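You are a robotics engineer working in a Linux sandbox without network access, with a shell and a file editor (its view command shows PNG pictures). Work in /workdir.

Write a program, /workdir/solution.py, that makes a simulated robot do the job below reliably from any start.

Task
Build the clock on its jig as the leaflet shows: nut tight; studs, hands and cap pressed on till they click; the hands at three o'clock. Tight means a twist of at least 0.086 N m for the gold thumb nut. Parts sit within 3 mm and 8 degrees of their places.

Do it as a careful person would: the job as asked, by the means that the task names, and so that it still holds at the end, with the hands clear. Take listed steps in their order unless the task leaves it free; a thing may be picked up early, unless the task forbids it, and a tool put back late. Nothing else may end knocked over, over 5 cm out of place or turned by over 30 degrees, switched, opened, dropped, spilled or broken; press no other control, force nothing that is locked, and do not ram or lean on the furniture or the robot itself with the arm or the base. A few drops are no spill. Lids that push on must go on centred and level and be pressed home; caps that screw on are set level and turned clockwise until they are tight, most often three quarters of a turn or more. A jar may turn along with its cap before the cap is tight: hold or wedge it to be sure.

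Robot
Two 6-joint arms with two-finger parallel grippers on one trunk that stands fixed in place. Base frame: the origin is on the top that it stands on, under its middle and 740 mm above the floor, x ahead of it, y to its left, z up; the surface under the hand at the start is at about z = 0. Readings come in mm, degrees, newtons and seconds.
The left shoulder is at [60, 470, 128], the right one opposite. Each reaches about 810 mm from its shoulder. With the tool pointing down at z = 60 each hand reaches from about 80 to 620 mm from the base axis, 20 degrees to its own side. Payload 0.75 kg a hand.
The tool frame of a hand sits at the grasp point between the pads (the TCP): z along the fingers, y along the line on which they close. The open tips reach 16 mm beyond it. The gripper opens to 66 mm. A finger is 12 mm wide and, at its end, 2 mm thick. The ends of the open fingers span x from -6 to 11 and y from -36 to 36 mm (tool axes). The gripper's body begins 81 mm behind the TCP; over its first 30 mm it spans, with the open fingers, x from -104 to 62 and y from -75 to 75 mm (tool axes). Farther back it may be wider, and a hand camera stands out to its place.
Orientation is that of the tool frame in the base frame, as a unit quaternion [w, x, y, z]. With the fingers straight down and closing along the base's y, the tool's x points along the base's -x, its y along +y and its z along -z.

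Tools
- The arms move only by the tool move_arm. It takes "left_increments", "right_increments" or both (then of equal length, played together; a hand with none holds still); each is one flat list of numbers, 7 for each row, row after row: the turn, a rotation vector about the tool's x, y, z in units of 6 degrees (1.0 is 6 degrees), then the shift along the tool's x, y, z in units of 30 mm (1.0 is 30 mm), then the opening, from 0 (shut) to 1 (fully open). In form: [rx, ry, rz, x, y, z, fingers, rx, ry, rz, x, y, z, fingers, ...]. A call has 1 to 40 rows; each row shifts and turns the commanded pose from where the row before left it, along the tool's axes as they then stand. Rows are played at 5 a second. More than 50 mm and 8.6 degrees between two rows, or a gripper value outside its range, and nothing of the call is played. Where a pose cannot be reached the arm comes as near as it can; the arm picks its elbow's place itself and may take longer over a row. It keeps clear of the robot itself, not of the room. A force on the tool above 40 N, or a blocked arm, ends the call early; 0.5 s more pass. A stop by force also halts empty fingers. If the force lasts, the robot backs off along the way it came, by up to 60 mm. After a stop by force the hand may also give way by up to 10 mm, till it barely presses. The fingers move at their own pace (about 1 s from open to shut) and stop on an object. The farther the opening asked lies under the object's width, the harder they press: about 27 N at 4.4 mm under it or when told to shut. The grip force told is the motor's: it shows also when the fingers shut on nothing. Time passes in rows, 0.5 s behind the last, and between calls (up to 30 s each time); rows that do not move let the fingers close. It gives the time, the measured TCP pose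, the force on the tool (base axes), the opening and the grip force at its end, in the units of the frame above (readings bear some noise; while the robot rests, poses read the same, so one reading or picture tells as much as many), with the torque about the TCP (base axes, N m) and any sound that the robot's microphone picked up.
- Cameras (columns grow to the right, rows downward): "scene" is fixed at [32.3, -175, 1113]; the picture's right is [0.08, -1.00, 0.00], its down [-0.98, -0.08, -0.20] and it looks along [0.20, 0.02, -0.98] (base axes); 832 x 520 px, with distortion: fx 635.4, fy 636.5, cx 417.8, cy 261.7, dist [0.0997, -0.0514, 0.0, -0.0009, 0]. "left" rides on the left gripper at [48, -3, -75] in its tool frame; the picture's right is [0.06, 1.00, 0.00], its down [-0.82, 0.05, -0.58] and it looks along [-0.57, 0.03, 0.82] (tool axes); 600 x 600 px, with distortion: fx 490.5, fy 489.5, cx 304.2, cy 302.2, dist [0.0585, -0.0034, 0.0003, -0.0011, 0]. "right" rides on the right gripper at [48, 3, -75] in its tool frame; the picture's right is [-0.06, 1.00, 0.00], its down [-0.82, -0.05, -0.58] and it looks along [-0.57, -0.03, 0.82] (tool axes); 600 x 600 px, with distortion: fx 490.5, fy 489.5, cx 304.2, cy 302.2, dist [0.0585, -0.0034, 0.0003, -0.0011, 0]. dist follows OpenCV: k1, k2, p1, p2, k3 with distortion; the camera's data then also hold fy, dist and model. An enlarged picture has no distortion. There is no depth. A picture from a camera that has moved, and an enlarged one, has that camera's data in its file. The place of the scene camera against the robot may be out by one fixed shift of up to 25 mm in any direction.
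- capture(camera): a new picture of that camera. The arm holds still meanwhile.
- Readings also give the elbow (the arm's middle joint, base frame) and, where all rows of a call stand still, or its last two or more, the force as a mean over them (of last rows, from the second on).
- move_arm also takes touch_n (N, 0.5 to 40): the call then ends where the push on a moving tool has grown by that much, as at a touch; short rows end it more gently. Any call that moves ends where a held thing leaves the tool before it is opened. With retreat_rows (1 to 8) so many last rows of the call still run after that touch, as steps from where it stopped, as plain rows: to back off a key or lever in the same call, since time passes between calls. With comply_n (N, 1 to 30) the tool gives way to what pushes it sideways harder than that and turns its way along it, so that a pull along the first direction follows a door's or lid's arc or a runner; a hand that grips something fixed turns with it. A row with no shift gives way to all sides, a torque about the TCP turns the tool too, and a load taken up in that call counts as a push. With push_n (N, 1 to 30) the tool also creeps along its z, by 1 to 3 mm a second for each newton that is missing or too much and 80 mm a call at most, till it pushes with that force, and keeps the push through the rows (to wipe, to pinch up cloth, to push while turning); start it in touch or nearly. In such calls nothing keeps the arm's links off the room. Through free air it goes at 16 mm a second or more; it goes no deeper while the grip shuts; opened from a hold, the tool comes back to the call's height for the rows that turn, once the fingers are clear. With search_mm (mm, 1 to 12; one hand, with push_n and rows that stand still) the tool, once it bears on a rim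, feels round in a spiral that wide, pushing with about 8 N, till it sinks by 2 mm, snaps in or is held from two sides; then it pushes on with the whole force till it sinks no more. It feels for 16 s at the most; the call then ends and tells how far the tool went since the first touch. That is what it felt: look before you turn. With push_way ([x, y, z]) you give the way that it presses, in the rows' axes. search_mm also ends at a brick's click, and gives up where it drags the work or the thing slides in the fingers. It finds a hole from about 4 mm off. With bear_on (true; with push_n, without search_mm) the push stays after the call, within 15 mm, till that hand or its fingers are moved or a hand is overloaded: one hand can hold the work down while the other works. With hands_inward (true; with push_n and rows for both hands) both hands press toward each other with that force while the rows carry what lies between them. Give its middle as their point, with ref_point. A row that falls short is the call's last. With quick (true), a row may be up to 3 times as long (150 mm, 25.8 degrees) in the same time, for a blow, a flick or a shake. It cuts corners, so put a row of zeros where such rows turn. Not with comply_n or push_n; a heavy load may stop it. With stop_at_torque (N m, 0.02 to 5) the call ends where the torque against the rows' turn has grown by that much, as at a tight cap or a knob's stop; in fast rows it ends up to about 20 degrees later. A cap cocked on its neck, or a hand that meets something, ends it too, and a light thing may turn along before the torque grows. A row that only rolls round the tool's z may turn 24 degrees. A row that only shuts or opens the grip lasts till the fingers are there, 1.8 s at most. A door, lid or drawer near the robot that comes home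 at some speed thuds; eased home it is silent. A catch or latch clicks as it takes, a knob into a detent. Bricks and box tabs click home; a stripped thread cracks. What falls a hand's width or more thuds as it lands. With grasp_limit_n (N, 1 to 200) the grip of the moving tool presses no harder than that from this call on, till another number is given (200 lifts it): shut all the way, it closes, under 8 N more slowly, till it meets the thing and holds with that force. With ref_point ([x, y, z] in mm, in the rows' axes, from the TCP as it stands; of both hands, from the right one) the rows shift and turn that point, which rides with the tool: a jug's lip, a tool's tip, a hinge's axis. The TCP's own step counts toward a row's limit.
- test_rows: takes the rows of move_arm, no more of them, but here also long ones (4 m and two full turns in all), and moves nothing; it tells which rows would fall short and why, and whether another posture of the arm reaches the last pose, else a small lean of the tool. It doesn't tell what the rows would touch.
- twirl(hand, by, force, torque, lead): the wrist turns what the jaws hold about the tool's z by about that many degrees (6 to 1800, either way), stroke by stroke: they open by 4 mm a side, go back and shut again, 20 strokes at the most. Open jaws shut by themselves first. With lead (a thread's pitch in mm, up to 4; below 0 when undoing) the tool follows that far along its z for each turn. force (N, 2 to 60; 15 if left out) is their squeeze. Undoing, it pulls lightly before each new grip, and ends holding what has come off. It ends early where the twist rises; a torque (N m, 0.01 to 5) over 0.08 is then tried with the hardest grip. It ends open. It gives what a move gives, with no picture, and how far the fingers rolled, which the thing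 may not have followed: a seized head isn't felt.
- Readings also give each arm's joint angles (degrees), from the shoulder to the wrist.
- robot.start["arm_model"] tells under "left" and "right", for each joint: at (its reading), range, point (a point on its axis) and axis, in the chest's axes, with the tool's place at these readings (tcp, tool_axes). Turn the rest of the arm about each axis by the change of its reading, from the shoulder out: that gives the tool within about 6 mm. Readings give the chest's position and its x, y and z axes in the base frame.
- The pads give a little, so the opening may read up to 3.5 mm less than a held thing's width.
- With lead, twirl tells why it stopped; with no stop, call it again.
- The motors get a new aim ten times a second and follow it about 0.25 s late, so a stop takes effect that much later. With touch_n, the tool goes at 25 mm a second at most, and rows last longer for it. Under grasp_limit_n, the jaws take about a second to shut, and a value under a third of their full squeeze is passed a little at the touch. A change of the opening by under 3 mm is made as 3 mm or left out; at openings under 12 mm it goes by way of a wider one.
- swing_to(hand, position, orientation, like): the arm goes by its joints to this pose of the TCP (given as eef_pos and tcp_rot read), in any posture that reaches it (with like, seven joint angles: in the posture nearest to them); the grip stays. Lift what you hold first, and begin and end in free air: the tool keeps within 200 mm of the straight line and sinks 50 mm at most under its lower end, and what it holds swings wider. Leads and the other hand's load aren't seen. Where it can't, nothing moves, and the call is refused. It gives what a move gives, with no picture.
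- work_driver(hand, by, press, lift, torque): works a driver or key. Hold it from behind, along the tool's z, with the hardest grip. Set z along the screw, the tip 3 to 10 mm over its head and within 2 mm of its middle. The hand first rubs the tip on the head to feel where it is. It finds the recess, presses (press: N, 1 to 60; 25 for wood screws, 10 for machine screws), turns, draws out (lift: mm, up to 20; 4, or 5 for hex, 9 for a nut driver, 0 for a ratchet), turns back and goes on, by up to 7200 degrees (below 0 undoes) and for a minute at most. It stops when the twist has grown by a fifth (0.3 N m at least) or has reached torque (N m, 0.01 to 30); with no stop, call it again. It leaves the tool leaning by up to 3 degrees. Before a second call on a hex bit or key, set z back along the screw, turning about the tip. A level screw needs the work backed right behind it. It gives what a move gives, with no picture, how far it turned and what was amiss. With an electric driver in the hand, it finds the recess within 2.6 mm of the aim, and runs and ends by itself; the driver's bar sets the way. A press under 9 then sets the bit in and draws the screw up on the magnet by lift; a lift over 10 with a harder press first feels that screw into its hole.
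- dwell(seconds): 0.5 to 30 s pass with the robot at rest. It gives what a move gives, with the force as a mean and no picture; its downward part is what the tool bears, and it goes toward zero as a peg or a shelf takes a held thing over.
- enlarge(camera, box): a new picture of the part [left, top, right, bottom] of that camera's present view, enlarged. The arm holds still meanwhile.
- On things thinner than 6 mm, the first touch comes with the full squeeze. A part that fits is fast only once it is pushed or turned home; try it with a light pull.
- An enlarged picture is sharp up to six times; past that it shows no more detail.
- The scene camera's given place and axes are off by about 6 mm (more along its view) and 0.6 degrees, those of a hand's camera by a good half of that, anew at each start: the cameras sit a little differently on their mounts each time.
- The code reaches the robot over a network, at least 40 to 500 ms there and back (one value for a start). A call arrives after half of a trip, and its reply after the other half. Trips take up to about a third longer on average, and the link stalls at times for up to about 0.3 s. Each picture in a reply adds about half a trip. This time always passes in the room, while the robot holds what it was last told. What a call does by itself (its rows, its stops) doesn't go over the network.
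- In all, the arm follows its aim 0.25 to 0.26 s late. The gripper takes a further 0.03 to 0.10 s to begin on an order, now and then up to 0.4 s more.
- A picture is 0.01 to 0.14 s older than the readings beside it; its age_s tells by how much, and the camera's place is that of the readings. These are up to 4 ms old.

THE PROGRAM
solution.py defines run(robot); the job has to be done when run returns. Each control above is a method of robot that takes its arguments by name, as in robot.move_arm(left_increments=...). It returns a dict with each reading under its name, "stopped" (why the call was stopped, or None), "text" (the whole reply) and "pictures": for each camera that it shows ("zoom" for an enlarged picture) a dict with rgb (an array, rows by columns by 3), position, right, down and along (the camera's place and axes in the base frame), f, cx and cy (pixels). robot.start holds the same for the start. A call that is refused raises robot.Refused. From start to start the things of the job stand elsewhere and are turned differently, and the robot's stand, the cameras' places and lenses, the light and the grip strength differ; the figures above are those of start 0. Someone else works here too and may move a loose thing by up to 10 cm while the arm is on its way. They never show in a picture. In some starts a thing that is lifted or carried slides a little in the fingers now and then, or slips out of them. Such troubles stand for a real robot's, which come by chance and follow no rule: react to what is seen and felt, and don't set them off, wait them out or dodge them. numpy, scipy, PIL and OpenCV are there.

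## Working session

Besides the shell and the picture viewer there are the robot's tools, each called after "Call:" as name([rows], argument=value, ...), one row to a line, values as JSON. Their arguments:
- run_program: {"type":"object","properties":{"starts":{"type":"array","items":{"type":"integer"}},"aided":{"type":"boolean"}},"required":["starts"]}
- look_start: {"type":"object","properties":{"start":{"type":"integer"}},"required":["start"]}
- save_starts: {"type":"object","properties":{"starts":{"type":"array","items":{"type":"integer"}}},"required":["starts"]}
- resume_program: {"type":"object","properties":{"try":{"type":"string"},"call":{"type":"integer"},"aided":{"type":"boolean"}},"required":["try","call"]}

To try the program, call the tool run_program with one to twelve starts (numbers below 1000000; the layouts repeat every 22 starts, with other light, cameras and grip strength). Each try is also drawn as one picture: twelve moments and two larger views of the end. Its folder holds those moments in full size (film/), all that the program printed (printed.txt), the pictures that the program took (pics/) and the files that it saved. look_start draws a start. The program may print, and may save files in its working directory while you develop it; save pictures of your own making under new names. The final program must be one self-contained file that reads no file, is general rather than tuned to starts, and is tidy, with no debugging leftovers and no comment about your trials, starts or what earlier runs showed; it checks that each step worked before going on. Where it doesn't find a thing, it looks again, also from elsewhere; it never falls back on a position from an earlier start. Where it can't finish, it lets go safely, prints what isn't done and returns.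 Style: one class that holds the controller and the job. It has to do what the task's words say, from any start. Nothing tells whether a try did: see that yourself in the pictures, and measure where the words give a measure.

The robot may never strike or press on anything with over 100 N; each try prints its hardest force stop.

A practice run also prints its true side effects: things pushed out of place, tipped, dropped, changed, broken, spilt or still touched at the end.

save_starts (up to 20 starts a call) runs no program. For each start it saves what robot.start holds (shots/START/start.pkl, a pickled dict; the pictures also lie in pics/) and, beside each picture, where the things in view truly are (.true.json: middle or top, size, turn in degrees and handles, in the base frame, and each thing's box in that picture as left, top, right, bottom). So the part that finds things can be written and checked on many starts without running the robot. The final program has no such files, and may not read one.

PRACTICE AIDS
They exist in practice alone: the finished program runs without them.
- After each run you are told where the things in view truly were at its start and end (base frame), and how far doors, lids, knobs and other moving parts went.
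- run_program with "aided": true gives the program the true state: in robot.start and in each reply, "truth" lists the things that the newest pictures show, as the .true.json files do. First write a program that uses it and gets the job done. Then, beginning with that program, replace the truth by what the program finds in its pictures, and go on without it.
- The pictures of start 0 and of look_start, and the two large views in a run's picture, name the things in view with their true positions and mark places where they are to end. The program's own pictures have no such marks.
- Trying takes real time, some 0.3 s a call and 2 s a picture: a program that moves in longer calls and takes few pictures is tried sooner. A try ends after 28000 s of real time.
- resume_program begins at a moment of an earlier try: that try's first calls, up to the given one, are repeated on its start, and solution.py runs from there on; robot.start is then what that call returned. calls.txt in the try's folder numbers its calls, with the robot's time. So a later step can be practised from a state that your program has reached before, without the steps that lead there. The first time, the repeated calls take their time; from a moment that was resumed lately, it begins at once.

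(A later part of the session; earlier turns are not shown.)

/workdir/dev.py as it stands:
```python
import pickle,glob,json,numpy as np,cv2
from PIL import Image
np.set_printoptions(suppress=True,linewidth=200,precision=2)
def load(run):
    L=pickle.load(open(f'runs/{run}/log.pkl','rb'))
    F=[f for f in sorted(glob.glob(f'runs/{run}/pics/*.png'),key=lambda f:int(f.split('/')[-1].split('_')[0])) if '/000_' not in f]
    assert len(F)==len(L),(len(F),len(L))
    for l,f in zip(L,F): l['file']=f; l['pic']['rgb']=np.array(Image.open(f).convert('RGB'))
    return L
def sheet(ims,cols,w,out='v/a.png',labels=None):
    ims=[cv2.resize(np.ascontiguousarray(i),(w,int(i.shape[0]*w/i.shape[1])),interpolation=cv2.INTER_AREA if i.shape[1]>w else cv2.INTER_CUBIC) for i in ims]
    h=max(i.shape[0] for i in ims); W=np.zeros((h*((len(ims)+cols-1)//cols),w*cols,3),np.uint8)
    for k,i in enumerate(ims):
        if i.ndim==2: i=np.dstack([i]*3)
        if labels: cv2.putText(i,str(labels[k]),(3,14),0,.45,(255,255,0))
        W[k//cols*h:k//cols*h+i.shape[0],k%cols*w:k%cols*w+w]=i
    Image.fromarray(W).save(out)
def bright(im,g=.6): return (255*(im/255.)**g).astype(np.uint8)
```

```bash
cd /workdir && sed -n 330,700p src/e_job.py
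```

```text
        off = gap(self.where("dial"), raised(self.where("jig"), DIAL_Z))
        say('DIAL', off)
        if norm(off[:2]) > 8:
            raise Mishap("it is not on the shaft")
        return tilt_of(self.where("dial")) < 1.5 and abs(off[5]) < 2

    def turn_dial(self, arm, beyond):
        """Turns the notch onto the pin, with a corner of the shut fingers set into a stud's hole."""
        def corner(option, height, angle=0):
            hour, yaw, lean = option
            return tool_at(apply(self.where("dial") @ pose(rz(angle)), hole_place(hour) + (0, 0, height)), yaw, lean) @ shift(x=-5)

        best = max(itertools.product((3, 6, 9), range(-180, 180, 30), [-40]),
                   key=lambda option: self.ease(arm, corner(option, 0)) - abs(wrap(option[1] + 30 * option[0] - 180)) / 40)
        say('plan turn', best)
        self.travel(arm, corner(best, 25), opening=0)
        for height in (10, 3, -4.5):
            self.see_work(arm, "dial")
            self.move(arm, corner(best, height), 3, learn=0.5 * (height > 0))
        angle = wrap(yaw_of(self.where("jig")) - yaw_of(self.where("dial")))
        self.move(arm, corner(best, -6, angle + np.sign(angle) * beyond), 0.7, learn=0)
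        self.release(arm, 0)
        self.move(arm, raised(self.tool(arm), 20), 5, learn=0)

    def lay_dial(self):
        self.busy = "dial"
        if norm(self.where("dial")[:2, 3] - self.nest()[:2, 3]) > 8:
            arm, side, roll = self.plan_dial()
            if arm is self.left:
                self.travel(self.right, tool_at((330, -430, 170), 10))
            self.take_dial(arm, side, roll)
            self.thread_dial(arm, side)
            self.release(arm, 12)
            for opening in (22, 38, OPEN):
                self.fingers(arm, opening)
            self.move(arm, shift(*rz(side) @ (45, 0, 0)) @ self.tool(arm), 7)
            self.park(arm)
        for beyond in (1.5, 2.5, 1, 3.5, None):
            self.believe("dial", raised(self.where("jig"), DIAL_Z), 2, 2, 3, 3, 3, 4)
            if self.dial_is_home():
                return
            if beyond:
                self.turn_dial(self.right, beyond)
                self.park(self.right)
        raise Mishap("its notch is not on the pin")

    # ------------------------------------------------------------------------------- small parts

    def place_of(self, part):
        return self.where(part.on) @ part.pose

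    def ground(self, point):
        """The big thing that is nearest to a point, and the height of what lies under the point."""
        flat = np.array([(point[0], point[1], 0)])
        dial = self.where("dial")[:3, 3]
        things = (("dial", from_post(flat, dial, DIAL_R, 1)[0], dial[2] + DIAL_H),
                  ("mat", from_block(flat, self.where("mat"), 145, 100, 1)[0], MAT_Z),
                  ("jig", from_block(flat, self.where("jig"), 95, 95, 1)[0], JIG_Z))
        name, distance, height = min(things, key=lambda thing: max(thing[1], 0))
        return name, height * (distance <= 0)

    def sights(self, point):
        """Pictures in which to seek a part that was last at a point, each with the place that it shows."""
        places = [point] + sorted((np.array([x, y, 0]) for x in (170, 390) for y in (-450, -230, -10)), key=lambda at: norm(at - point))
        for place in places:
            yield self.overlook((*place[:2], MAT_Z), 135), place
        for place, yaw in itertools.product(places[:3], (0, 110)):
            lookout = backed(tool_at((*place[:2], MAT_Z), yaw), 160)
            if self.ease(self.right, lookout) > 0:
                self.travel(self.right, lookout, opening=OPEN)
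                yield self.see_work(self.right, self.ground(place)[0]), place

    def find_part(self, part):
        """Seeks a part that was moved or dropped."""
        kind = KINDS[part.name]
        for view, place in self.sights(part.last_seen):
            to_camera, eye = inv(view.camera), view.camera[:3, 3]
            for other in self.parts:
                for hull in part_hulls(other.name) if other.on else ():
                    hide(view, apply(to_camera @ self.place_of(other), hull), 2)
            yaws = range(0, 360, 6) if kind.blade else [0]
            for fit in (fit for on_mat in (True, False)
                        for fit in scan(view, part_shape(part.name, on_mat), MAT_Z, place[:2] - 125, place[:2] + 125, yaws, 0.8, 8)):
                at = fit.pose[:3, 3]
                for _ in range(2):
                    base, height = self.ground(at)
                    at = eye + (at - eye) * (height - eye[2]) / (at[2] - eye[2])
                say('  candidate', at.round(), 'm%.2f s%.2f' % (fit.match, fit.score))
                if fit.match > 0.7 and all(norm(at - tried) > 6 for tried in part.tried):
                    part.tried.append(at)
                    part.on, part.pose, part.doubt = base, inv(self.where(base)) @ pose(fit.pose[:3, :3], at), 4
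                    return
        raise Unfinished("the %s was not found" % part.name)

    def finger_room(self, T, part):
        """How far the opened fingers stay from what lies around a part."""
        width = 2 * KINDS[part.name].radius + 14
        at = np.vstack([apply(T, finger_corners(width, side, (0, 10, 20, 40, 62))) for side in (1, -1)])
        dial = self.where("dial")[:3, 3]
        distances = [from_post(at, apply(self.where("mat"), peg), 10, 30) for peg in PEGS if part.doubt > 1]
        if part.on != "dial":
            distances.append(from_post(at, dial, DIAL_R, dial[2] + DIAL_H))
        for other in self.parts:
            if other.on and other is not part:
                kind, place = KINDS[other.name], self.place_of(other)
                distances.append(from_post(at, place[:3, 3], kind.radius, place[2, 3] + kind.height))
        return np.min(distances)

    def plan_part(self, part, base, home):
        """The lean of the hand, and its yaws at the part and at its home."""
        arm, kind, here, there = self.right, KINDS[part.name], self.place_of(part), self.where(base) @ home
        yaws = heading(here[:3, 3] - shoulder(arm.side)) + np.r_[-180:-15:15, -15:45:4, 45:180:15]
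        inward = heading(self.where(base)[:3, 3] - there[:3, 3]) if kind.peg else 50

        def taking(yaw):
            T = tool_at(apply(here, (0, 0, kind.grip)), yaw, lean)
            return min(self.ease(arm, T, backed(T, 40)), 5 * self.finger_room(T, part)) - abs(wrap(yaw - 20)) / 40

        def putting(yaw):
            T = tool_at(apply(there, (0, 0, kind.grip)), yaw, lean)
            return self.ease(arm, T, raised(T, 40)) - abs(wrap(yaw - 50)) / 40 - max(abs(wrap(yaw - inward)) - 80, 0) / 10 * bool(kind.peg)

        options = []
        for lean in (0, 10, 20, 30, -15, -30):
            if kind.blade:
                pairs = [(yaw_of(here) + end + angle, yaw_of(there) + end + angle) for end in (0, 180) for angle in range(-45, 46, 15)]
            else:
                pairs = [(max(yaws, key=taking), max(yaws, key=putting))]
            options += [(min(taking(a), putting(b)) - abs(lean) / 4, lean, a, b) for a, b in pairs]
            if max(options)[0] > 10:
                break
        say('plan', part.name, np.round(max(options), 1))
        return max(options)[1:]

    def take(self, arm, part, yaw, lean):
        kind, shape = KINDS[part.name], part_shape(part.name, self.ground(self.place_of(part)[:3, 3])[1] == MAT_Z)

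        def grip(distance):
            tips = apply(self.place_of(part), (0, 0, kind.grip))
            T = tool_at((*tips[:2], max(tips[2], self.ground(tips)[1])), yaw, lean)
            return shift(np.clip(-from_foot(self.as_read(arm, T), arm.side), 0, 2.5)) @ backed(T, distance)

        self.travel(arm, grip(32), opening=OPEN)
        for distance, pace, doubt in ((14, 6, part.doubt), (5, 3, 1)):
            fit = fit_pose(self.see_work(arm, part.on), shape, self.place_of(part), spread(doubt, doubt, 0, 0, 0, 3 * bool(kind.blade)))
            say('  part m%.2f' % fit.match, fit.step.round(1))
            if fit.match < 0.5:
                part.on = None
                raise Mishap("it is not where it was")
            part.pose = inv(self.where(part.on)) @ fit.pose
            self.move(arm, grip(distance), pace, opening=2 * kind.radius + 14)
        for _ in range(3):
            self.move(arm, grip(0), 3)
            if norm((tips_of(self.tool(arm)) - tips_of(grip(0))) * (1, 1, 1.3)) < 1.3:
                break
        self.grasp(arm, self.place_of(part), 2 * kind.radius, shape, part_hulls(part.name), bool(kind.blade))
        say('  grip', arm.load.pose[:3, 3])
        arm.load.pose[1, 3] = 0
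        part.on, part.tried = None, []
        self.move(arm, self.aloft(arm, self.tool(arm), 22) if lean > 15 else raised(self.tool(arm), 22), 6, learn=0)
        self.look(arm)
        arm.load.shape = part_shape(part.name, False)

    def put(self, arm, part, base, home):
        kind = KINDS[part.name]

        def aim(height):
            place = self.where(base) @ home
            return pose(rz(yaw_of(place) if kind.blade else arm.load.yaw), apply(place, (0, 0, height)))

        self.travel(arm, aim(kind.entry + 16) @ inv(arm.load.pose))
        self.see_work(arm, base)
        self.sounds.clear()
        self.lower(arm, base, aim, kind.entry, kind.free, 4.5 if kind.bore > 4 else 3, () if kind.bore else (11, 16))
        self.release(arm, 2 * kind.radius + 12)
        part.on, part.pose, part.placed = base, home, True

    def inspect(self, arm, part):
        """Draws the hand up from a part that is in place, and gives how far the part is from its home."""
        kind = KINDS[part.name]
        self.move(arm, raised(self.tool(arm), 18), 6, opening=2 * kind.radius + 16, learn=0)
        fit = fit_pose(self.see_work(arm, part.on), part_shape(part.name, False), self.place_of(part),
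                       spread(0.2, 0.2, 2, 0, 0, 6 * bool(kind.blade)))
        say('LEFT', part.name, self.sounds, 'm%.2f' % fit.match, fit.step.round(1))
        if fit.match < 0.35 and not self.clicked():
            part.on, part.placed = None, False
            raise Mishap("it did not stay in its place")
        return fit.step

    def regrip(self, arm, part, height, yaw):
        """Shuts the upright fingers on a part that is in place, at a height above its home."""
        for above in (9, 3, 0):
            self.move(arm, tool_at(apply(self.place_of(part), (0, 0, height + above)), yaw), 3 + above / 3)
        self.fingers(arm, 0)

    def set_hand(self, arm, part):
        """Turns a clock hand by its hub till it points as it should, and presses it home."""
        kind = KINDS[part.name]
        for _ in range(8):
            off = self.inspect(arm, part)[5]
            if abs(off) > (4.5 if self.clicked() else 2.5):
                self.regrip(arm, part, kind.grip + 1.5, camera_yaw(self.tool(arm)))
                self.play(arm, [self.angles(arm) + (0, 0, 0, 0, 0, arm.side * off)], learn=0)
                self.release(arm, 2 * kind.radius + 12)
            elif self.clicked():
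                return
            else:
                self.press_home(arm, part)
        raise Mishap("it doesn't point as it should")

    def press_home(self, arm, part):
        """Presses on the top of a part with the finger tips."""
        kind = KINDS[part.name]
        top = tool_at(apply(self.place_of(part), (0, 0, kind.height + 1)), camera_yaw(self.tool(arm)))
        self.move(arm, raised(top, 16), 6)
        self.fingers(arm, 8 if kind.bore else 0)
        for height in (8, 3, -1):
            self.move(arm, raised(top, height), 3, learn=0.5 * (height > 0))
        self.press(arm, (14, 19, 24, 29, 34))
        self.move(arm, raised(top, 3), 4, learn=0)
        say('PRESSED', self.sounds)
        if not self.clicked():
            raise Mishap("it did not click")

    def tighten(self, arm, nut):
        """Turns the nut clockwise, stroke by stroke, till its twist holds the wrist back."""
        def height():
            return max(7 - 0.75 * nut.turned / 360, 3)

        def roll(yaws):
            path = [self.angles(arm)]
            for angle in yaws:
                path.append(self.angles_for(arm, tool_at(apply(self.place_of(nut), (0, 0, height())), angle), path[-1]))
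            self.play(arm, path[1:], learn=0)
            return (path[-1] - self.angles(arm))[5]

        middle = self.angles(arm)[0]
        yaw, most, twist, proof = middle - self.angles(arm)[5], max(nut.turned, 2200) + 900, 0, 0
        self.regrip(arm, nut, height(), yaw)
        while proof < 2 * TIGHT:
            if yaw < middle - 160 or nut.turned > most:
                self.release(arm, 40)
                if nut.turned > most:
                    raise Mishap("it doesn't get tight")
                roll(np.linspace(yaw, middle + 165, 41)[1:])
                yaw = middle + 165
                self.see_work(arm, "dial")
                self.settle(arm, tool_at(apply(self.place_of(nut), (0, 0, height())), yaw), 1.2, 2)
                self.fingers(arm, 0)
            step = min(10 if twist > 0.07 else 40, yaw - middle + 165)
            behind = roll(np.linspace(yaw, yaw - step, 6)[1:])
            yaw, nut.turned = yaw - step, nut.turned + step
            felt = -self.reading(arm)[:3, 2] @ self.reply[arm.name + "_moment"]
            twist = (WRIST_STIFFNESS * behind + felt) / 2
            proof = max(proof + twist - 1.4 * TIGHT, 0)
            say('      nut %.0f lag %.3f felt %.3f proof %.2f' % (nut.turned, WRIST_STIFFNESS * behind, felt, proof))
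        self.release(arm, 36)
        if self.inspect(arm, nut)[2] > 2.5:
            raise Mishap("it is not down on its washer")

    def fit_part(self, part, base, home):
        """Takes a part from wherever it is to its home and makes it fast."""
        arm, kind = self.right, KINDS[part.name]
        try:
            if part.placed:
                self.travel(arm, tool_at(apply(self.place_of(part), (0, 0, kind.height + 4)), 45), opening=2 * kind.radius + 16)
            else:
                if not arm.load:
                    if not part.on:
                        self.find_part(part)
                    lean, take_yaw, put_yaw = self.plan_part(part, base, home)
                    self.take(arm, part, take_yaw, lean)
                    arm.load.yaw = yaw_of(tool_at((0, 0, 0), put_yaw, lean) @ arm.load.pose)
                self.put(arm, part, base, home)
            if kind.blade:
                self.set_hand(arm, part)
            else:
                self.inspect(arm, part)
            if part.name == "nut":
                self.tighten(arm, part)
            if kind.clicks and not self.clicked():
                self.press_home(arm, part)
        finally:
            part.last_seen = tips_of(self.tool(arm))

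    # ------------------------------------------------------------------------------------- steps

    def steps(self):
        """The leaflet's steps, each as its name, a method and its arguments."""
        def fitting(name, base, home):
            spare = [part for part in self.parts if part.name == name and not part.placed]
            return name, self.fit_part, max(spare, key=lambda part: part.pose[0, 3]), base, home

        yield "survey", self.survey
        yield "movement", self.seat_movement
        yield fitting("rubber washer", "movement", shift(z=CASE_H))
        yield "dial", self.lay_dial
        yield fitting("steel washer", "dial", shift(z=DIAL_H))
        yield fitting("nut", "dial", shift(z=DIAL_H + 1.6))
        for hour in (0, 3, 6, 9, 1, 2, 4, 5, 7, 8, 10, 11):
            yield fitting("pearl stud" if hour % 3 else "gold stud", "dial", pose(position=hole_place(hour)))
        yield fitting("hour hand", "dial", pose(rz(-90), (0, 0, DIAL_H + 13)))
        yield fitting("minute hand", "dial", shift(z=DIAL_H + 21.5))
        yield fitting("cap", "dial", shift(z=DIAL_H + 30.5))

    def attempt(self, name, step, *arguments):
        """Does a step; after a mishap it looks at the bench anew and goes on from how things then are."""
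        for _ in range(6):
            try:
                step(*arguments)
                self.built.append(name)
                return
            except Mishap as trouble:
                print("%s: %s" % (name, trouble))
                say('MISHAP', name, trouble)
                mark(self, 'mishap')
            finally:
                self.busy = None
            self.take_stock()
        raise Unfinished("the %s could not be fitted" % name)

    def build(self):
        try:
            for step in self.steps():
                self.attempt(*step)
                mark(self, str(len(self.built)))
        except (Unfinished, self.robot.Refused) as trouble:
            left = ", ".join(name for name, count in LEAFLET if self.built.count(name) < count)
            print("Stopped: %s. Not done: %s." % (trouble, left))
            mark(self, 'fail')
        for arm in (self.left, self.right) if self.stand is not None else ():
            for last_step in (self.put_back, self.park):
                try:
                    last_step(arm)
                except (Unfinished, Mishap, self.robot.Refused) as trouble:
                    print("The %s hand: %s" % (arm.name, trouble))


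def run(robot):
    ClockBuilder(robot).build()
```

```bash
cd /workdir && cat src/z_dev.py mk.py ed.py sm.sh o.sh pk.py; ls runs | tail -15
```

```text
# ======================================================================= development hooks
import sys, pickle, time, base64, zlib, traceback, inspect
np.set_printoptions(suppress=True, linewidth=220, precision=2)
DEV = SimpleNamespace(calls=0, log=[], fits=[], out=None, job=None)
def say(*a):
    print(DEV.calls, *a, file=DEV.out); DEV.out.flush()
def show(T):
    return '%s y%.1f t%.1f' % (T[:3, 3].round(1), yaw_of(T), tilt_of(T))
class Spy:
    def __init__(s, robot):
        s._r = robot; s.start = robot.start; s.Refused = robot.Refused; s.keep('start', {}, robot.start)
    def keep(s, name, k, r):
        DEV.log.append((name, k, {a: ({c: {d: e for d, e in p.items() if d != 'rgb'} for c, p in b.items()} if a == 'pictures' else b) for a, b in r.items()}))
    def __getattr__(s, name):
        def call(**k):
            r = getattr(s._r, name)(**k); DEV.calls += 1; s.keep(name, k, r)
            extra = [l for l in r['text'].split('\n') if not l.startswith(('time_s', 'left_', 'right_', 'chest', 'right joints', 'left joints', 'hardest', 'stops so far'))]
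            if name not in ('capture', 'enlarge') and (extra or r['stopped']): say('   !!', name, r['stopped'], extra)
            return r
        return call
_align = align
def align(view, shape, locate, prior):
    fit = _align(view, shape, locate, prior); DEV.fit = fit
    DEV.fits.append((getattr(view, 'call', DEV.calls), fit.at.astype(np.float16), fit.on_edge)); return fit
_new_view = new_view
def new_view(p):
    v = _new_view(p); v.call = DEV.calls; return v
def _wrap(name, after):
    f = getattr(ClockBuilder, name)
    def g(self, *a, **k):
        r = f(self, *a, **k); after(self, r, *a, **k); return r
    setattr(ClockBuilder, name, g)
def _obs(self, r, view, name, *a, **k):
    DEV.log[view.call][2].setdefault('seen', {})[name] = inv(view.camera) @ self.where(name)
    f = DEV.fit; say('see', view.source, name, r, 'm%.2f n%d s%.1f' % (f.match, len(f.at), f.surprise), f.step.round(1), show(self.where(name)))
def _play(self, r, arm, path, *a, **k):
    who = [f.function for f in inspect.stack(0)[2:6] if f.function not in ('g', 'move')][:2]
    e = gap(self.reading(arm), links(path[-1], arm.side)[-1]); T = self.tool(arm)
    say('%.0fs' % self.reply['time_s'], '/'.join(who), arm.name[0], 'n%d' % len(path), 'tips', tips_of(T).round(1), 'err', e[:3].round(1), '%.1f' % norm(e[3:]), 'F', np.round(self.reply[arm.name + '_contact_force']).astype(int), 'w', self.width(arm),
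        *(('q', self.angles(arm).round().astype(int), 'dq', path[-1] - self.angles(arm), 'lag', arm.lag[:, :3].ravel()) if VERBOSE else ()))
    DEV.log[-1][2]['dev'] = dict(side=arm.side, command=arm.command.copy(), q=self.angles(arm), aim=path[-1], free=k.get('free', True))
_wrap('observe', _obs); _wrap('play', _play)
_wrap('calibrate', lambda self, r, arm: say('lens', arm.name, gap(arm.lens, np.eye(4)), 'm%.2f' % DEV.fit.match, DEV.fit.step))
_wrap('fingers', lambda self, r, arm, o, **k: say('fingers', o, '->', r, self.reply[arm.name + '_gripper_force']))
_cl = ClockBuilder.check_load
def check_load(self, arm, view):
    DEV.log[-1][2]['load'] = (DEV.held, arm.load.pose.copy(), arm.lens, self.width(arm)); _cl(self, arm, view)
ClockBuilder.check_load = check_load
_at = ClockBuilder.attempt
def attempt(self, name, *a):
    DEV.held = name; DEV.n = getattr(DEV, 'n', 0) + 1
    if DEV.n > STOP: raise KeyError('stop')
    _at(self, name, *a)
ClockBuilder.attempt = attempt
def _load(self, r, arm, view):
    T = self.carried(arm); tr = DEV.log[-1][2].get('truth')
    if tr:
        tr = tr['things'] if isinstance(tr, dict) else tr
        t = min(tr, key=lambda t: norm(t['centre'] - T[:3, 3]))
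        say('  TRUE', t['name'], (t['centre'] - T[:3, 3]).round(1), 'tilt', t['tilt'], '%.0f' % tilt_of(T), 'yaw %.0f' % wrap(t['yaw'] - yaw_of(T)))
_wrap('check_load', _load)
def mark(self, tag):
    if tag == 'mishap': tag += str(DEV.calls)
    d = {k: v for k, v in self.__dict__.items() if k not in ('robot', 'reply', 'scene', 'steps')}
    d['scene_pic'] = DEV.scene_pic
    for a in ('left', 'right'): d[a] = SimpleNamespace(**{**vars(d[a]), 'load': None})
    pickle.dump(d, open('state_%s.pkl' % tag, 'wb')); say('MARK', tag, 'cpu %.0f' % time.process_time())
    pickle.dump((DEV.log, DEV.fits), open('log.pkl', 'wb'))
def restore(robot, blob):
    self = ClockBuilder.__new__(ClockBuilder); self.__dict__.update(pickle.loads(zlib.decompress(base64.b64decode(blob))))
    self.robot, self.reply = robot, robot.start; DEV.scene_pic = self.__dict__.pop('scene_pic')
    self.scene = self.scene_view({**DEV.scene_pic, 'rgb': np.zeros((520, 832, 3), np.uint8)})
    return self
def run(robot):
    DEV.out = open('out.txt', 'w'); robot = Spy(robot)
    try:
        if STATE: self = restore(robot, STATE)
        else:
            DEV.scene_pic = DEV.log[0][2]['pictures']['scene']; self = ClockBuilder(robot)
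        DEV.job = self
        main(self); mark(self, 'end')
    except Exception as e:
        say(traceback.format_exc()); print(repr(e)[:200], [f.name for f in traceback.extract_tb(e.__traceback__) if f.name != 'g'][3:])
        if DEV.job: mark(DEV.job, 'fail')
    finally:
        pickle.dump((DEV.log, DEV.fits), open('log.pkl', 'wb'))
def main(self):
    if self.built:
        done = len(self.built); saved = [(p, p.placed) for p in self.parts]; steps = self.steps()
        for p in self.parts: p.placed = False
        for _ in range(done): next(steps)
        for p, was in saved: p.placed = was
        self.steps = lambda: steps; DEV.n = done
        if STOCK: self.take_stock()
    self.build()
STOP = 99; STOCK = False; STATE = None; VERBOSE = False
import sys,glob,base64,zlib
# mk.py [final] [exp=file] [state=run/tag]
o=dict(a.split('=') if '=' in a else (a,1) for a in sys.argv[1:])
s=''.join(open(f).read() for f in sorted(glob.glob('src/[a-y]_*.py')))
open('lib.py','w').write(s)
if 'final' not in o:
    s+=open('src/z_dev.py').read()
    if 'exp' in o: s+=open(o['exp']).read()
    if 'state' in o:
        r,t=o['state'].split('/'); s+='\nSTATE = %r\n'%base64.b64encode(zlib.compress(open(glob.glob(f'runs/{r}*/state_{t}.pkl')[0],'rb').read())).decode()
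    if 'stop' in o: s+='\nSTOP = %s\n'%o['stop']
    if 'mishap' in o.get('state',''): s+='\nSTOCK = True\n'
compile(s,'s','exec'); open('solution.py','w').write(s)
def sub(f,a,b,n=1):
    f=[x for x in __import__('glob').glob('src/%s_*.py'%f)][0]; s=open(f).read(); assert s.count(a)>=1,('missing',a); assert n!=1 or s.count(a)==1,('many',a); open(f,'w').write(s.replace(a,b))
def fn(f,name,new):
    """replace a function or method (up to the next def/section at the same indent)"""
    import re
    f=[x for x in __import__('glob').glob('src/%s_*.py'%f)][0]; s=open(f).read()
    m=re.search(r'^( *)def %s\('%name,s,re.M); assert m,name
    e=re.compile(r'^ {0,%d}\S'%len(m.group(1)),re.M).search(s,s.index('\n',m.start())); end=e.start() if e else len(s)
    tail=s[m.start():end]; tail=tail[len(tail.rstrip()):]
    open(f,'w').write(s[:m.start()]+(new.strip('\n').rstrip()+tail if new.strip() else '')+s[end:])
#!/bin/bash
# sm.sh RUN : one line per start
for d in runs/$1_*; do f=$d/out.txt
echo "$(basename $d) snaps $(grep -c 'heard: .*snap' $f) pops $(grep -c 'heard: .*pop' $f) other[$(grep -o 'heard: [^]]*' $f | grep -v 'snap' | tr '\n' ' ')] pressed $(grep -c PRESSED $f) feel $(grep -c 'first touch' $f) slid $(grep -c SLID $f) wider $(grep -c WIDER $f) mis $(grep -c MISHAP $f) | $(grep -E 'LEFT (hour|minute|cap)' $f | sed 's/  */ /g; s/\[ /[/g' | awk '{print substr($3,1,1), $(NF-6), $(NF-3), $NF}' | tr -d ']' | tr '\n' ';')"
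done
#!/bin/bash
# o.sh run [from] [to]
awk -v a=${2:-0} -v b=${3:-99999} '($1+0>=a && $1+0<=b) || $1 !~ /^[0-9]+$/' runs/$1*/out.txt | sed 's/  */ /g; s/\[ /[/g; s/ \]/]/g' | cut -c1-220
import glob,re,sys
for d in sorted(glob.glob(f'runs/{sys.argv[1]}_*')):
    name='movement'; seq=[]
    def flush():
        if seq and (len(sys.argv)>2 and sys.argv[2] in name or any(s.endswith(('/1','/2')) or 'FEEL' in s for s in seq)): print(d[5:],c0,name,' '.join(seq))
        seq.clear()
    for l in open(d+'/out.txt'):
        m=re.match(r'(\d+) plan ([a-z ]+) \[',l)
        if m: flush(); name=m.group(2)
        m=re.match(r'(\d+) +off \[(.*)\] (\d)',l)
        if m:
            if not seq: c0=m.group(1)
            seq.append(','.join(m.group(2).split())+'/'+m.group(3))
        if 'first touch' in l or 'FELT' in l: seq.append('FEEL'+l[l.rindex('['):].strip())
        if 'heard' in l and seq: seq.append(re.findall('heard: (.*?)\'',l)[0])
    flush()
035_start63
036_start63
037_start41
038_start44
038_start45
038_start46
038_start47
038_start48
038_start51
038_start52
038_start53
038_start54
038_start55
038_start57
038_start64
```

```bash
cd /workdir && python3 pk.py 038 cap | grep -E " cap " | cut -c1-600; python3 pk.py 031 cap | grep -E " cap " | cut -c1-400; python3 pk.py 030 cap | grep -E " cap " | cut -c1-400
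```

```text
038_start44 722 cap -0.2,-0.1,3.6/0 -0.3,-0.1,1.2/0 snap
038_start45 695 cap 0.3,0.1,5./0 0.9,0.6,4.6/0 0.9,1.4,4.1/0 0.3,-0.2,3.8/1 -0.4,0.1,1.5/1 snap
038_start46 693 cap -0.2,0.1,5.2/0 0.2,-1.3,2.3/0 0.4,-0.3,0.9/0 snap
038_start47 658 cap 0.1,-0.1,3.4/0 0.1,-0.3,0.9/0 snap
038_start48 692 cap 0.3,-0.1,3.8/0 0.2,1.1,1.3/0 snap
038_start51 685 cap 0.1,0.2,5./0 0.1,0.2,2.8/0 0.1,0.1,1.2/0 snap
038_start52 674 cap -0.3,0.1,3.8/0 0.1,0.3,1.2/0 snap
038_start53 687 cap 0.5,0.5,2.5/0 0.5,0.6,0.7/0 snap
038_start54 702 cap -0.2,-0.6,4.3/0 -0.1,-0.1,1.2/0 snap
038_start57 673 cap 0.1,0.9,5.7/0 0.2,0.8,3.5/0 1.1,1.4,3.2/0 1.7,2.,3.2/0 0.1,1.5,3.6/1 0.,2.2,3.7/1 -1.8,-0.,3.9/1 -4.,-1.7,1.3/1
038_start57 746 cap 3.5,-3.3,17.2/0 3.2,-3.1,17.2/0 -1.8,2.1,18.6/1 -1.8,2.3,18.6/1 -1.8,0.9,18.3/1 -2.,0.6,18./1 -0.3,0.,18.5/2 -0.2,-0.1,18.4/2 -0.5,-0.5,18.2/2 -0.6,-0.8,18./2 1.4,1.2,19.4/3 1.4,1.2,19.1/3 -1.2,-1.5,17.9/3 -1.1,-1.5,17.8/3 -1.1,-1.5,17.7/3 -1.1,-1.4,17.9/3 -1.3,-1.7,17.7/3 -0.9,0.4,18.9/4 -0.9,0.3,18.8/4 -2.8,-1.7,17.9/4 -2.7,-1.6,17.9/4 -2.6,-1.6,17.8/4 -2.9,-2.1,17.7/4 -3.2,-2.5,17.3/4 0.7,-0.6,16.8/5 0.8,-0.6,16.6/5 0.9,-0.7,16.6/5 -0.4,-2.,16./5 -0.5,-2.2,15.7/5 -1.3,0.6,16.7/6 -1.1,0.5,16.7/6 -1.5,0.2,16.4/6 -1.7,0.,16.2/6 -0.6,-1.2,16.8/7 -0.6,-1.2,16.7/7 -0.6,-1.2,16
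038_start64 691 cap -0.5,-0.5,2.1/0 snap
031_start5 678 cap 0.3,-0.4,3.1/0 -0.1,-0.,1.1/0 snap
030_start12 680 cap -0.3,0.4,4.1/0 0.4,0.3,0.9/0 snap
030_start14 667 cap -0.,0.3,3.6/0 0.1,0.,1.3/0 snap
030_start15 756 cap 0.1,0.4,1.9/0 snap
030_start16 722 cap -0.3,-0.,5.9/0 -0.,0.1,5.3/0 snap -0.,-0.3,4.3/0
030_start17 670 cap -0.6,-1.2,1.2/0 snap
030_start18 743 cap 0.1,0.,3.6/0 0.1,-0.,0.7/0 snap
030_start21 708 cap -0.8,-0.5,3.7/0 -0.1,0.1,1.1/0 snap
030_start25 704 cap -1.4,-1.,4.8/0 -0.3,-0.1,1.7/0 snap
030_start28 679 cap 0.,-0.1,3.9/0 0.2,0.1,1.4/0 snap
030_start42 729 cap 0.8,-0.6,3.6/0 0.3,-0.5,1.4/0 snap
030_start5 689 cap 0.6,1.,4.1/0 1.3,1.6,3.8/0 1.5,2.1,4./0 FEEL[7.3, 7.1, -9.6]']
```

```bash
cd /workdir && for s in 48 53; do echo == $s; n=$(grep -n "plan cap" runs/038_start$s/out.txt | head -1 | cut -d: -f2 | cut -d' ' -f1); ./o.sh 038_start$s $n $((n+30)) | grep -E "plan|part m|MISHAP|candidate|see right|grip"; done
```

```text
== 48
669 see right dial True m0.98 n244 s0.5 [0.1 0.2 -0.1 -0. 0.1 -0.1] [346.4 -188.3 45.6] y-0.2 t0.1
669 plan cap [16.9 10. 50.4 50.4]
671 see right mat True m0.72 n60 s1.1 [0.4 -0.4 -0.6 0. 0.2 0.1] [315.1 -436.4 -0.] y-7.5 t0.0
671 part m0.45 [0.1 -0.1 -0. 0. -0. 0.]
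671 MISHAP cap it is not where it was
676 candidate [363. -522. 11.] m1.00 s0.73
676 plan cap [16.8 10. 50.2 50.2]
678 see right mat True m0.75 n59 s0.7 [-0.3 1. 0.1 -0.1 0. -0.] [313.2 -437.3 -0.] y-7.3 t0.0
678 part m0.50 [0.1 0.2 -0. 0. -0. 0.]
680 see right mat True m0.71 n48 s1.3 [-0.2 -0.3 0.4 -0. 0.1 0.] [313.2 -437.3 -0.] y-7.3 t0.0
680 part m0.55 [0. -0.1 -0. 0. -0. 0.]
683 grip [-0.64 -0.06 17.87]
687 see right dial True m0.98 n235 s0.4 [-0.1 0.4 0.1 -0.1 0. 0.] [345.9 -188.9 45.6] y0.0 t0.1
689 see right dial True m0.97 n226 s0.4 [-0.1 -0.1 0.1 0. -0.1 -0.] [345.9 -188.9 45.6] y0.0 t0.1
698 see right dial True m0.98 n262 s0.8 [0. 0. 0.2 0. -0. -0.1] [345.9 -188.9 45.6] y0.0 t0.1
== 53
662 see right dial True m0.98 n197 s0.4 [-0.3 -0.2 -0.2 0.1 0. -0.] [344.5 -190.7 45.4] y-0.1 t0.1
662 plan cap [16. 10. 51.2 51.2]
664 see right mat True m0.51 n63 s0.5 [0.7 -0.3 0.1 -0.1 0.2 0.1] [358.7 -431.9 -0.] y-14.6 t0.0
664 part m0.03 [-0.2 -0.6 -0. 0. -0. -0.]
664 MISHAP cap it is not where it was
669 candidate [365. -453. 11.] m1.00 s0.74
669 plan cap [25. 0. 20.3 48.3]
671 see right mat True m0.85 n59 s0.8 [-0.1 0. -0.5 0.1 0.1 -0.] [357.8 -432. -0.] y-14.7 t0.0
671 part m0.70 [0. -0.1 0. 0. 0. -0.]
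673 see right mat True m0.85 n48 s1.5 [0.4 0.2 0.1 0.1 0. -0.] [357.8 -432. -0.] y-14.7 t0.0
673 part m0.79 [0. 0.1 0. -0. 0. -0.]
678 grip [0.49 0.33 19.52]
682 see right dial True m0.98 n199 s0.4 [-0.1 -0.1 0.1 -0. -0. -0.1] [344.6 -190.8 45.4] y-0.1 t0.0
684 see right dial True m0.97 n192 s0.5 [-0.1 0. -0.1 0. -0. -0.] [344.6 -190.8 45.4] y-0.1 t0.0
```

```bash
cd /workdir && cat > pm.py <<'EOF'
import glob,re,sys,collections,numpy as np
D=collections.defaultdict(list)
for run in sys.argv[1:]:
  for d in sorted(glob.glob(f'runs/{run}_*')):
    name='movement'
    for l in open(d+'/out.txt'):
        m=re.match(r'(\d+) plan ([a-z ]+) \[',l)
        if m: name=m.group(2)
        m=re.match(r'(\d+) +(part|load) m([\d.]+)',l)
        if m: D[name,m.group(2)].append((float(m.group(3)),d[5:8]+'_'+d[14:]+':'+m.group(1)))
        m=re.match(r'(\d+) LEFT .* m([\d.]+) \[',l)
        if m: D[name,'left'].append((float(m.group(2)),d[5:8]+'_'+d[14:]+':'+m.group(1)))
for k in sorted(D):
    v=sorted(D[k]); print(k,len(v),'med %.2f'%np.median([a for a,_ in v]),' '.join('%.2f@%s'%a for a in v[:4]))
EOF
python3 pm.py 038; python3 fits.py 038_start48 3 400 671:150,250,450,550 r671:150,250,450,550 680:150,250,450,550
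```

```text
('cap', 'left') 11 med 0.85 0.19@038_57:691 0.75@038_48:698 0.83@038_53:693 0.85@038_45:708
('cap', 'load') 46 med 1.00 0.52@038_57:791 0.55@038_57:741 0.55@038_57:758 0.57@038_57:767
('cap', 'part') 32 med 0.69 0.03@038_53:664 0.45@038_48:671 0.48@038_57:724 0.50@038_48:678
('gold stud', 'left') 44 med 0.70 0.58@038_48:355 0.58@038_54:344 0.59@038_45:353 0.59@038_52:351
('gold stud', 'load') 135 med 0.87 0.66@038_44:355 0.67@038_48:314 0.69@038_44:357 0.69@038_48:316
('gold stud', 'part') 88 med 0.87 0.78@038_45:355 0.78@038_45:378 0.78@038_54:322 0.79@038_48:359
('hour hand', 'left') 22 med 0.85 0.77@038_53:619 0.79@038_57:612 0.81@038_52:616 0.82@038_51:625
('hour hand', 'load') 34 med 0.91 0.00@038_52:599 0.78@038_57:596 0.80@038_53:603 0.81@038_53:605
('hour hand', 'part') 22 med 1.00 0.96@038_53:595 0.98@038_54:600 0.98@038_57:589 0.99@038_44:638
('minute hand', 'left') 25 med 0.76 0.64@038_52:649 0.67@038_48:660 0.68@038_64:665 0.69@038_64:647
('minute hand', 'load') 35 med 0.75 0.00@038_48:637 0.51@038_44:683 0.59@038_48:639 0.61@038_46:653
('minute hand', 'part') 22 med 0.95 0.91@038_52:629 0.92@038_52:627 0.93@038_44:674 0.94@038_46:646
('movement', 'load') 37 med 0.83 0.41@038_44:54 0.46@038_44:52 0.46@038_44:61 0.68@038_45:54
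('nut', 'left') 23 med 0.72 0.58@038_51:296 0.59@038_53:309 0.60@038_48:301 0.60@038_53:190
('nut', 'load') 36 med 0.75 0.56@038_44:179 0.59@038_44:177 0.62@038_64:168 0.67@038_45:166
('nut', 'part') 27 med 0.79 0.00@038_46:160 0.00@038_47:159 0.00@038_48:157 0.70@038_44:166
('pearl stud', 'left') 88 med 1.00 0.96@038_44:496 1.00@038_44:448 1.00@038_44:472 1.00@038_44:528
('pearl stud', 'load') 275 med 1.00 0.59@038_47:473 0.67@038_47:471 0.67@038_57:479 0.67@038_64:467
('pearl stud', 'part') 176 med 1.00 0.97@038_54:576 1.00@038_44:425 1.00@038_44:427 1.00@038_44:450
('rubber washer', 'left') 12 med 0.62 0.54@038_44:102 0.54@038_64:94 0.58@038_51:94 0.60@038_57:96
('rubber washer', 'load') 37 med 1.00 0.91@038_44:83 0.91@038_44:85 0.91@038_46:76 0.91@038_48:78
('rubber washer', 'part') 24 med 1.00 0.96@038_53:69 0.96@038_57:69 0.98@038_48:67 0.98@038_48:69
('steel washer', 'left') 12 med 0.83 0.65@038_55:157 0.76@038_51:155 0.79@038_48:155 0.80@038_46:158
('steel washer', 'load') 36 med 0.94 0.71@038_53:149 0.73@038_52:145 0.74@038_48:140 0.78@038_46:142
('steel washer', 'part') 24 med 0.96 0.88@038_45:133 0.88@038_64:137 0.90@038_46:133 0.90@038_47:135
```

View /workdir/v/a.png

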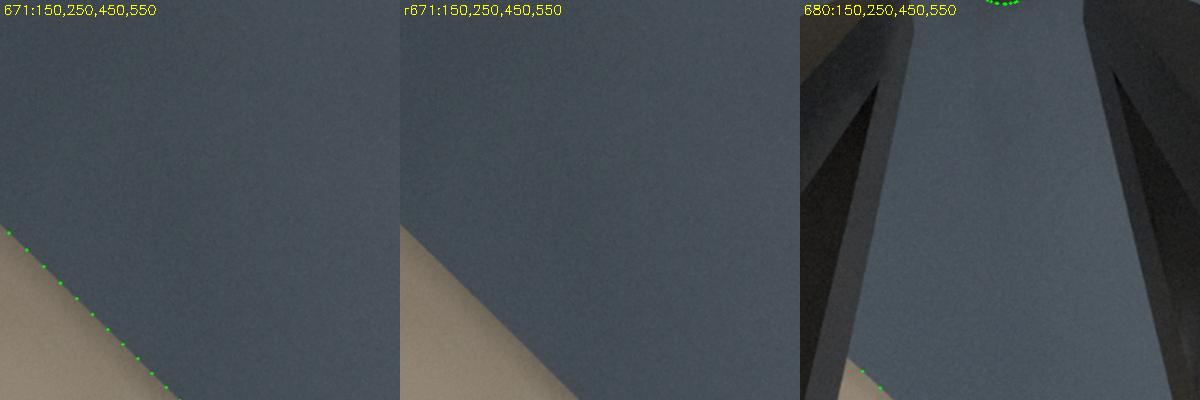

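```bash
cd /workdir && python3 fits.py 038_start48 4 300 671:240,160,360,280 r671:240,160,360,280 680:240,160,360,280 r680:240,160,360,280
```

```text
(no output)
```

View /workdir/v/a.png

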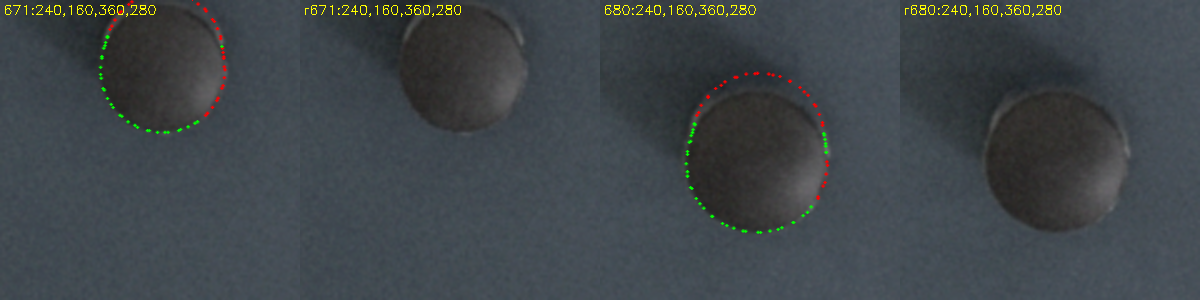

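```bash
cd /workdir && ls runs/038_start47 runs/038_start47/film | head -50 | tr '\n' ' '; ./o.sh 038_start47 0 45 | grep -E " l n|!!" ; cat ld.py t8.py | head -60
```

```text
runs/038_start47: calls.txt film film.png log.pkl out.txt pics printed.txt solution.py state_1.pkl state_10.pkl state_11.pkl state_12.pkl state_13.pkl state_14.pkl state_15.pkl state_16.pkl state_17.pkl state_18.pkl state_19.pkl state_2.pkl state_20.pkl state_21.pkl state_3.pkl state_4.pkl state_5.pkl state_6.pkl state_7.pkl state_8.pkl state_9.pkl state_end.pkl state_mishap159.pkl  runs/038_start47/film: 00_0s.png 01_33s.png 02_73s.png 03_118s.png 04_168s.png 05_244s.png 06_388s.png 07_560s.png 08_732s.png 09_854s.png 10_998s.png 11_1109s.png 23 53s travel/survey l n13 tips [189.1 -6.4 136.7] err [-1.9 1.6 1.7] 0.1 F [-2 6 -2] w 65.9
25 58s travel/survey l n13 tips [247.3 28.4 105.7] err [-0.5 0.8 -0.9] 0.2 F [-1 -1 3] w 65.9
27 63s travel/survey l n12 tips [275.3 -122.2 146.5] err [-0.5 0.1 8.5] 0.6 F [-1 0 1] w 65.9
29 67s travel/survey l n12 tips [129.8 -24.6 106.1] err [-1. -1.2 -0.6] 0.3 F [-2 -16 0] w 65.9
31 73s travel/park l n19 tips [420.7 471.1 276.7] err [0.8 1. -3.2] 0.4 F [7 1 1] w 65.9
from lib import *
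from dev import *
_c={}
def RUN(name):
    if name not in _c:
        run=glob.glob(f'runs/{name}')[0]
        log,fits=pickle.load(open(run+'/log.pkl','rb'))
        F=sorted(glob.glob(run+'/pics/*.png'),key=lambda f:int(f.split('/')[-1].split('_')[0]))
        idx=[i for i,l in enumerate(log) if i and l[2].get('pictures')]
        _c[name]=(log,dict(zip(idx[::-1],F[::-1])))
    return _c[name]
def PIC(name,c):
    log,files=RUN(name); p=dict(list(log[c][2]['pictures'].values())[0]); p['rgb']=np.array(Image.open(files[c]).convert('RGB')); return p
def TRUTH(name,c,thing):
    tr=RUN(name)[0][c][2].get('truth') or []
    tr=tr['things'] if isinstance(tr,dict) else tr
    return [t for t in tr if thing in t['name']]
def READ(name,c,key):
    log=RUN(name)[0]
    while key not in log[c][2]: c-=1
    return log[c][2][key]
import os; os.environ['OMP_NUM_THREADS']=os.environ['OPENBLAS_NUM_THREADS']='1'
import pickle,json,sys,lib
from lib import *
from multiprocessing import Pool
cv2.setNumThreads(1)
np.set_printoptions(suppress=True,precision=0,linewidth=220)
def world(n):
    st=pickle.load(open(f'shots/{n}/start.pkl','rb')); out=[]
    lib.say=lambda *a: out.append(a)
    b=ClockBuilder(SimpleNamespace(start=st))
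    for k,T in pickle.load(open(f'shots/{n}/world.pkl','rb')).items(): b.believe(k,T,1,1,1,1,1,1)
    b.stand=b.where('dial')[:3,3]
    return b,out
```

Call:
look_start(start=47)

```text
time_s: 0.0
left_eef_pos: [395.0, 470.1, 203.3]
left_tcp_rot: [-0.006, 0.003, 1.0, 0.002]
left_contact_force: [0.3, -0.3, 0.5]
left_moment: [-0.02, 0.01, 0.03]
left_gripper_width: 65.9
left_gripper_force: 0.1
left_joint angles: [0.1, -3.9, 0.0, 99.3, -0.2, 85.4, -0.2]
left_elbow: [99.0, 470.0, 430.9]
right_eef_pos: [272.8, -349.4, 333.9]
right_tcp_rot: [-0.004, -0.002, 1.0, -0.003]
right_contact_force: [-0.2, 0.3, 0.1]
right_moment: [-0.02, 0.05, 0.0]
right_gripper_width: 65.9
right_gripper_force: 0.0
right_joint angles: [29.7, -17.9, 0.0, 88.1, -0.1, 110.5, 29.4]
right_elbow: [29.2, -488.0, 431.9]
chest position: [0.1, 0.1, 128.0]
chest axes: [[1.0, 0.0004, 0.0], [-0.0004, 1.0, 0.0], [0.0, 0.0, 1.0]]
pictures: runs/039_start47/pics/000_scene.png, runs/039_start47/pics/000_right.png, runs/039_start47/pics/000_left.png
```

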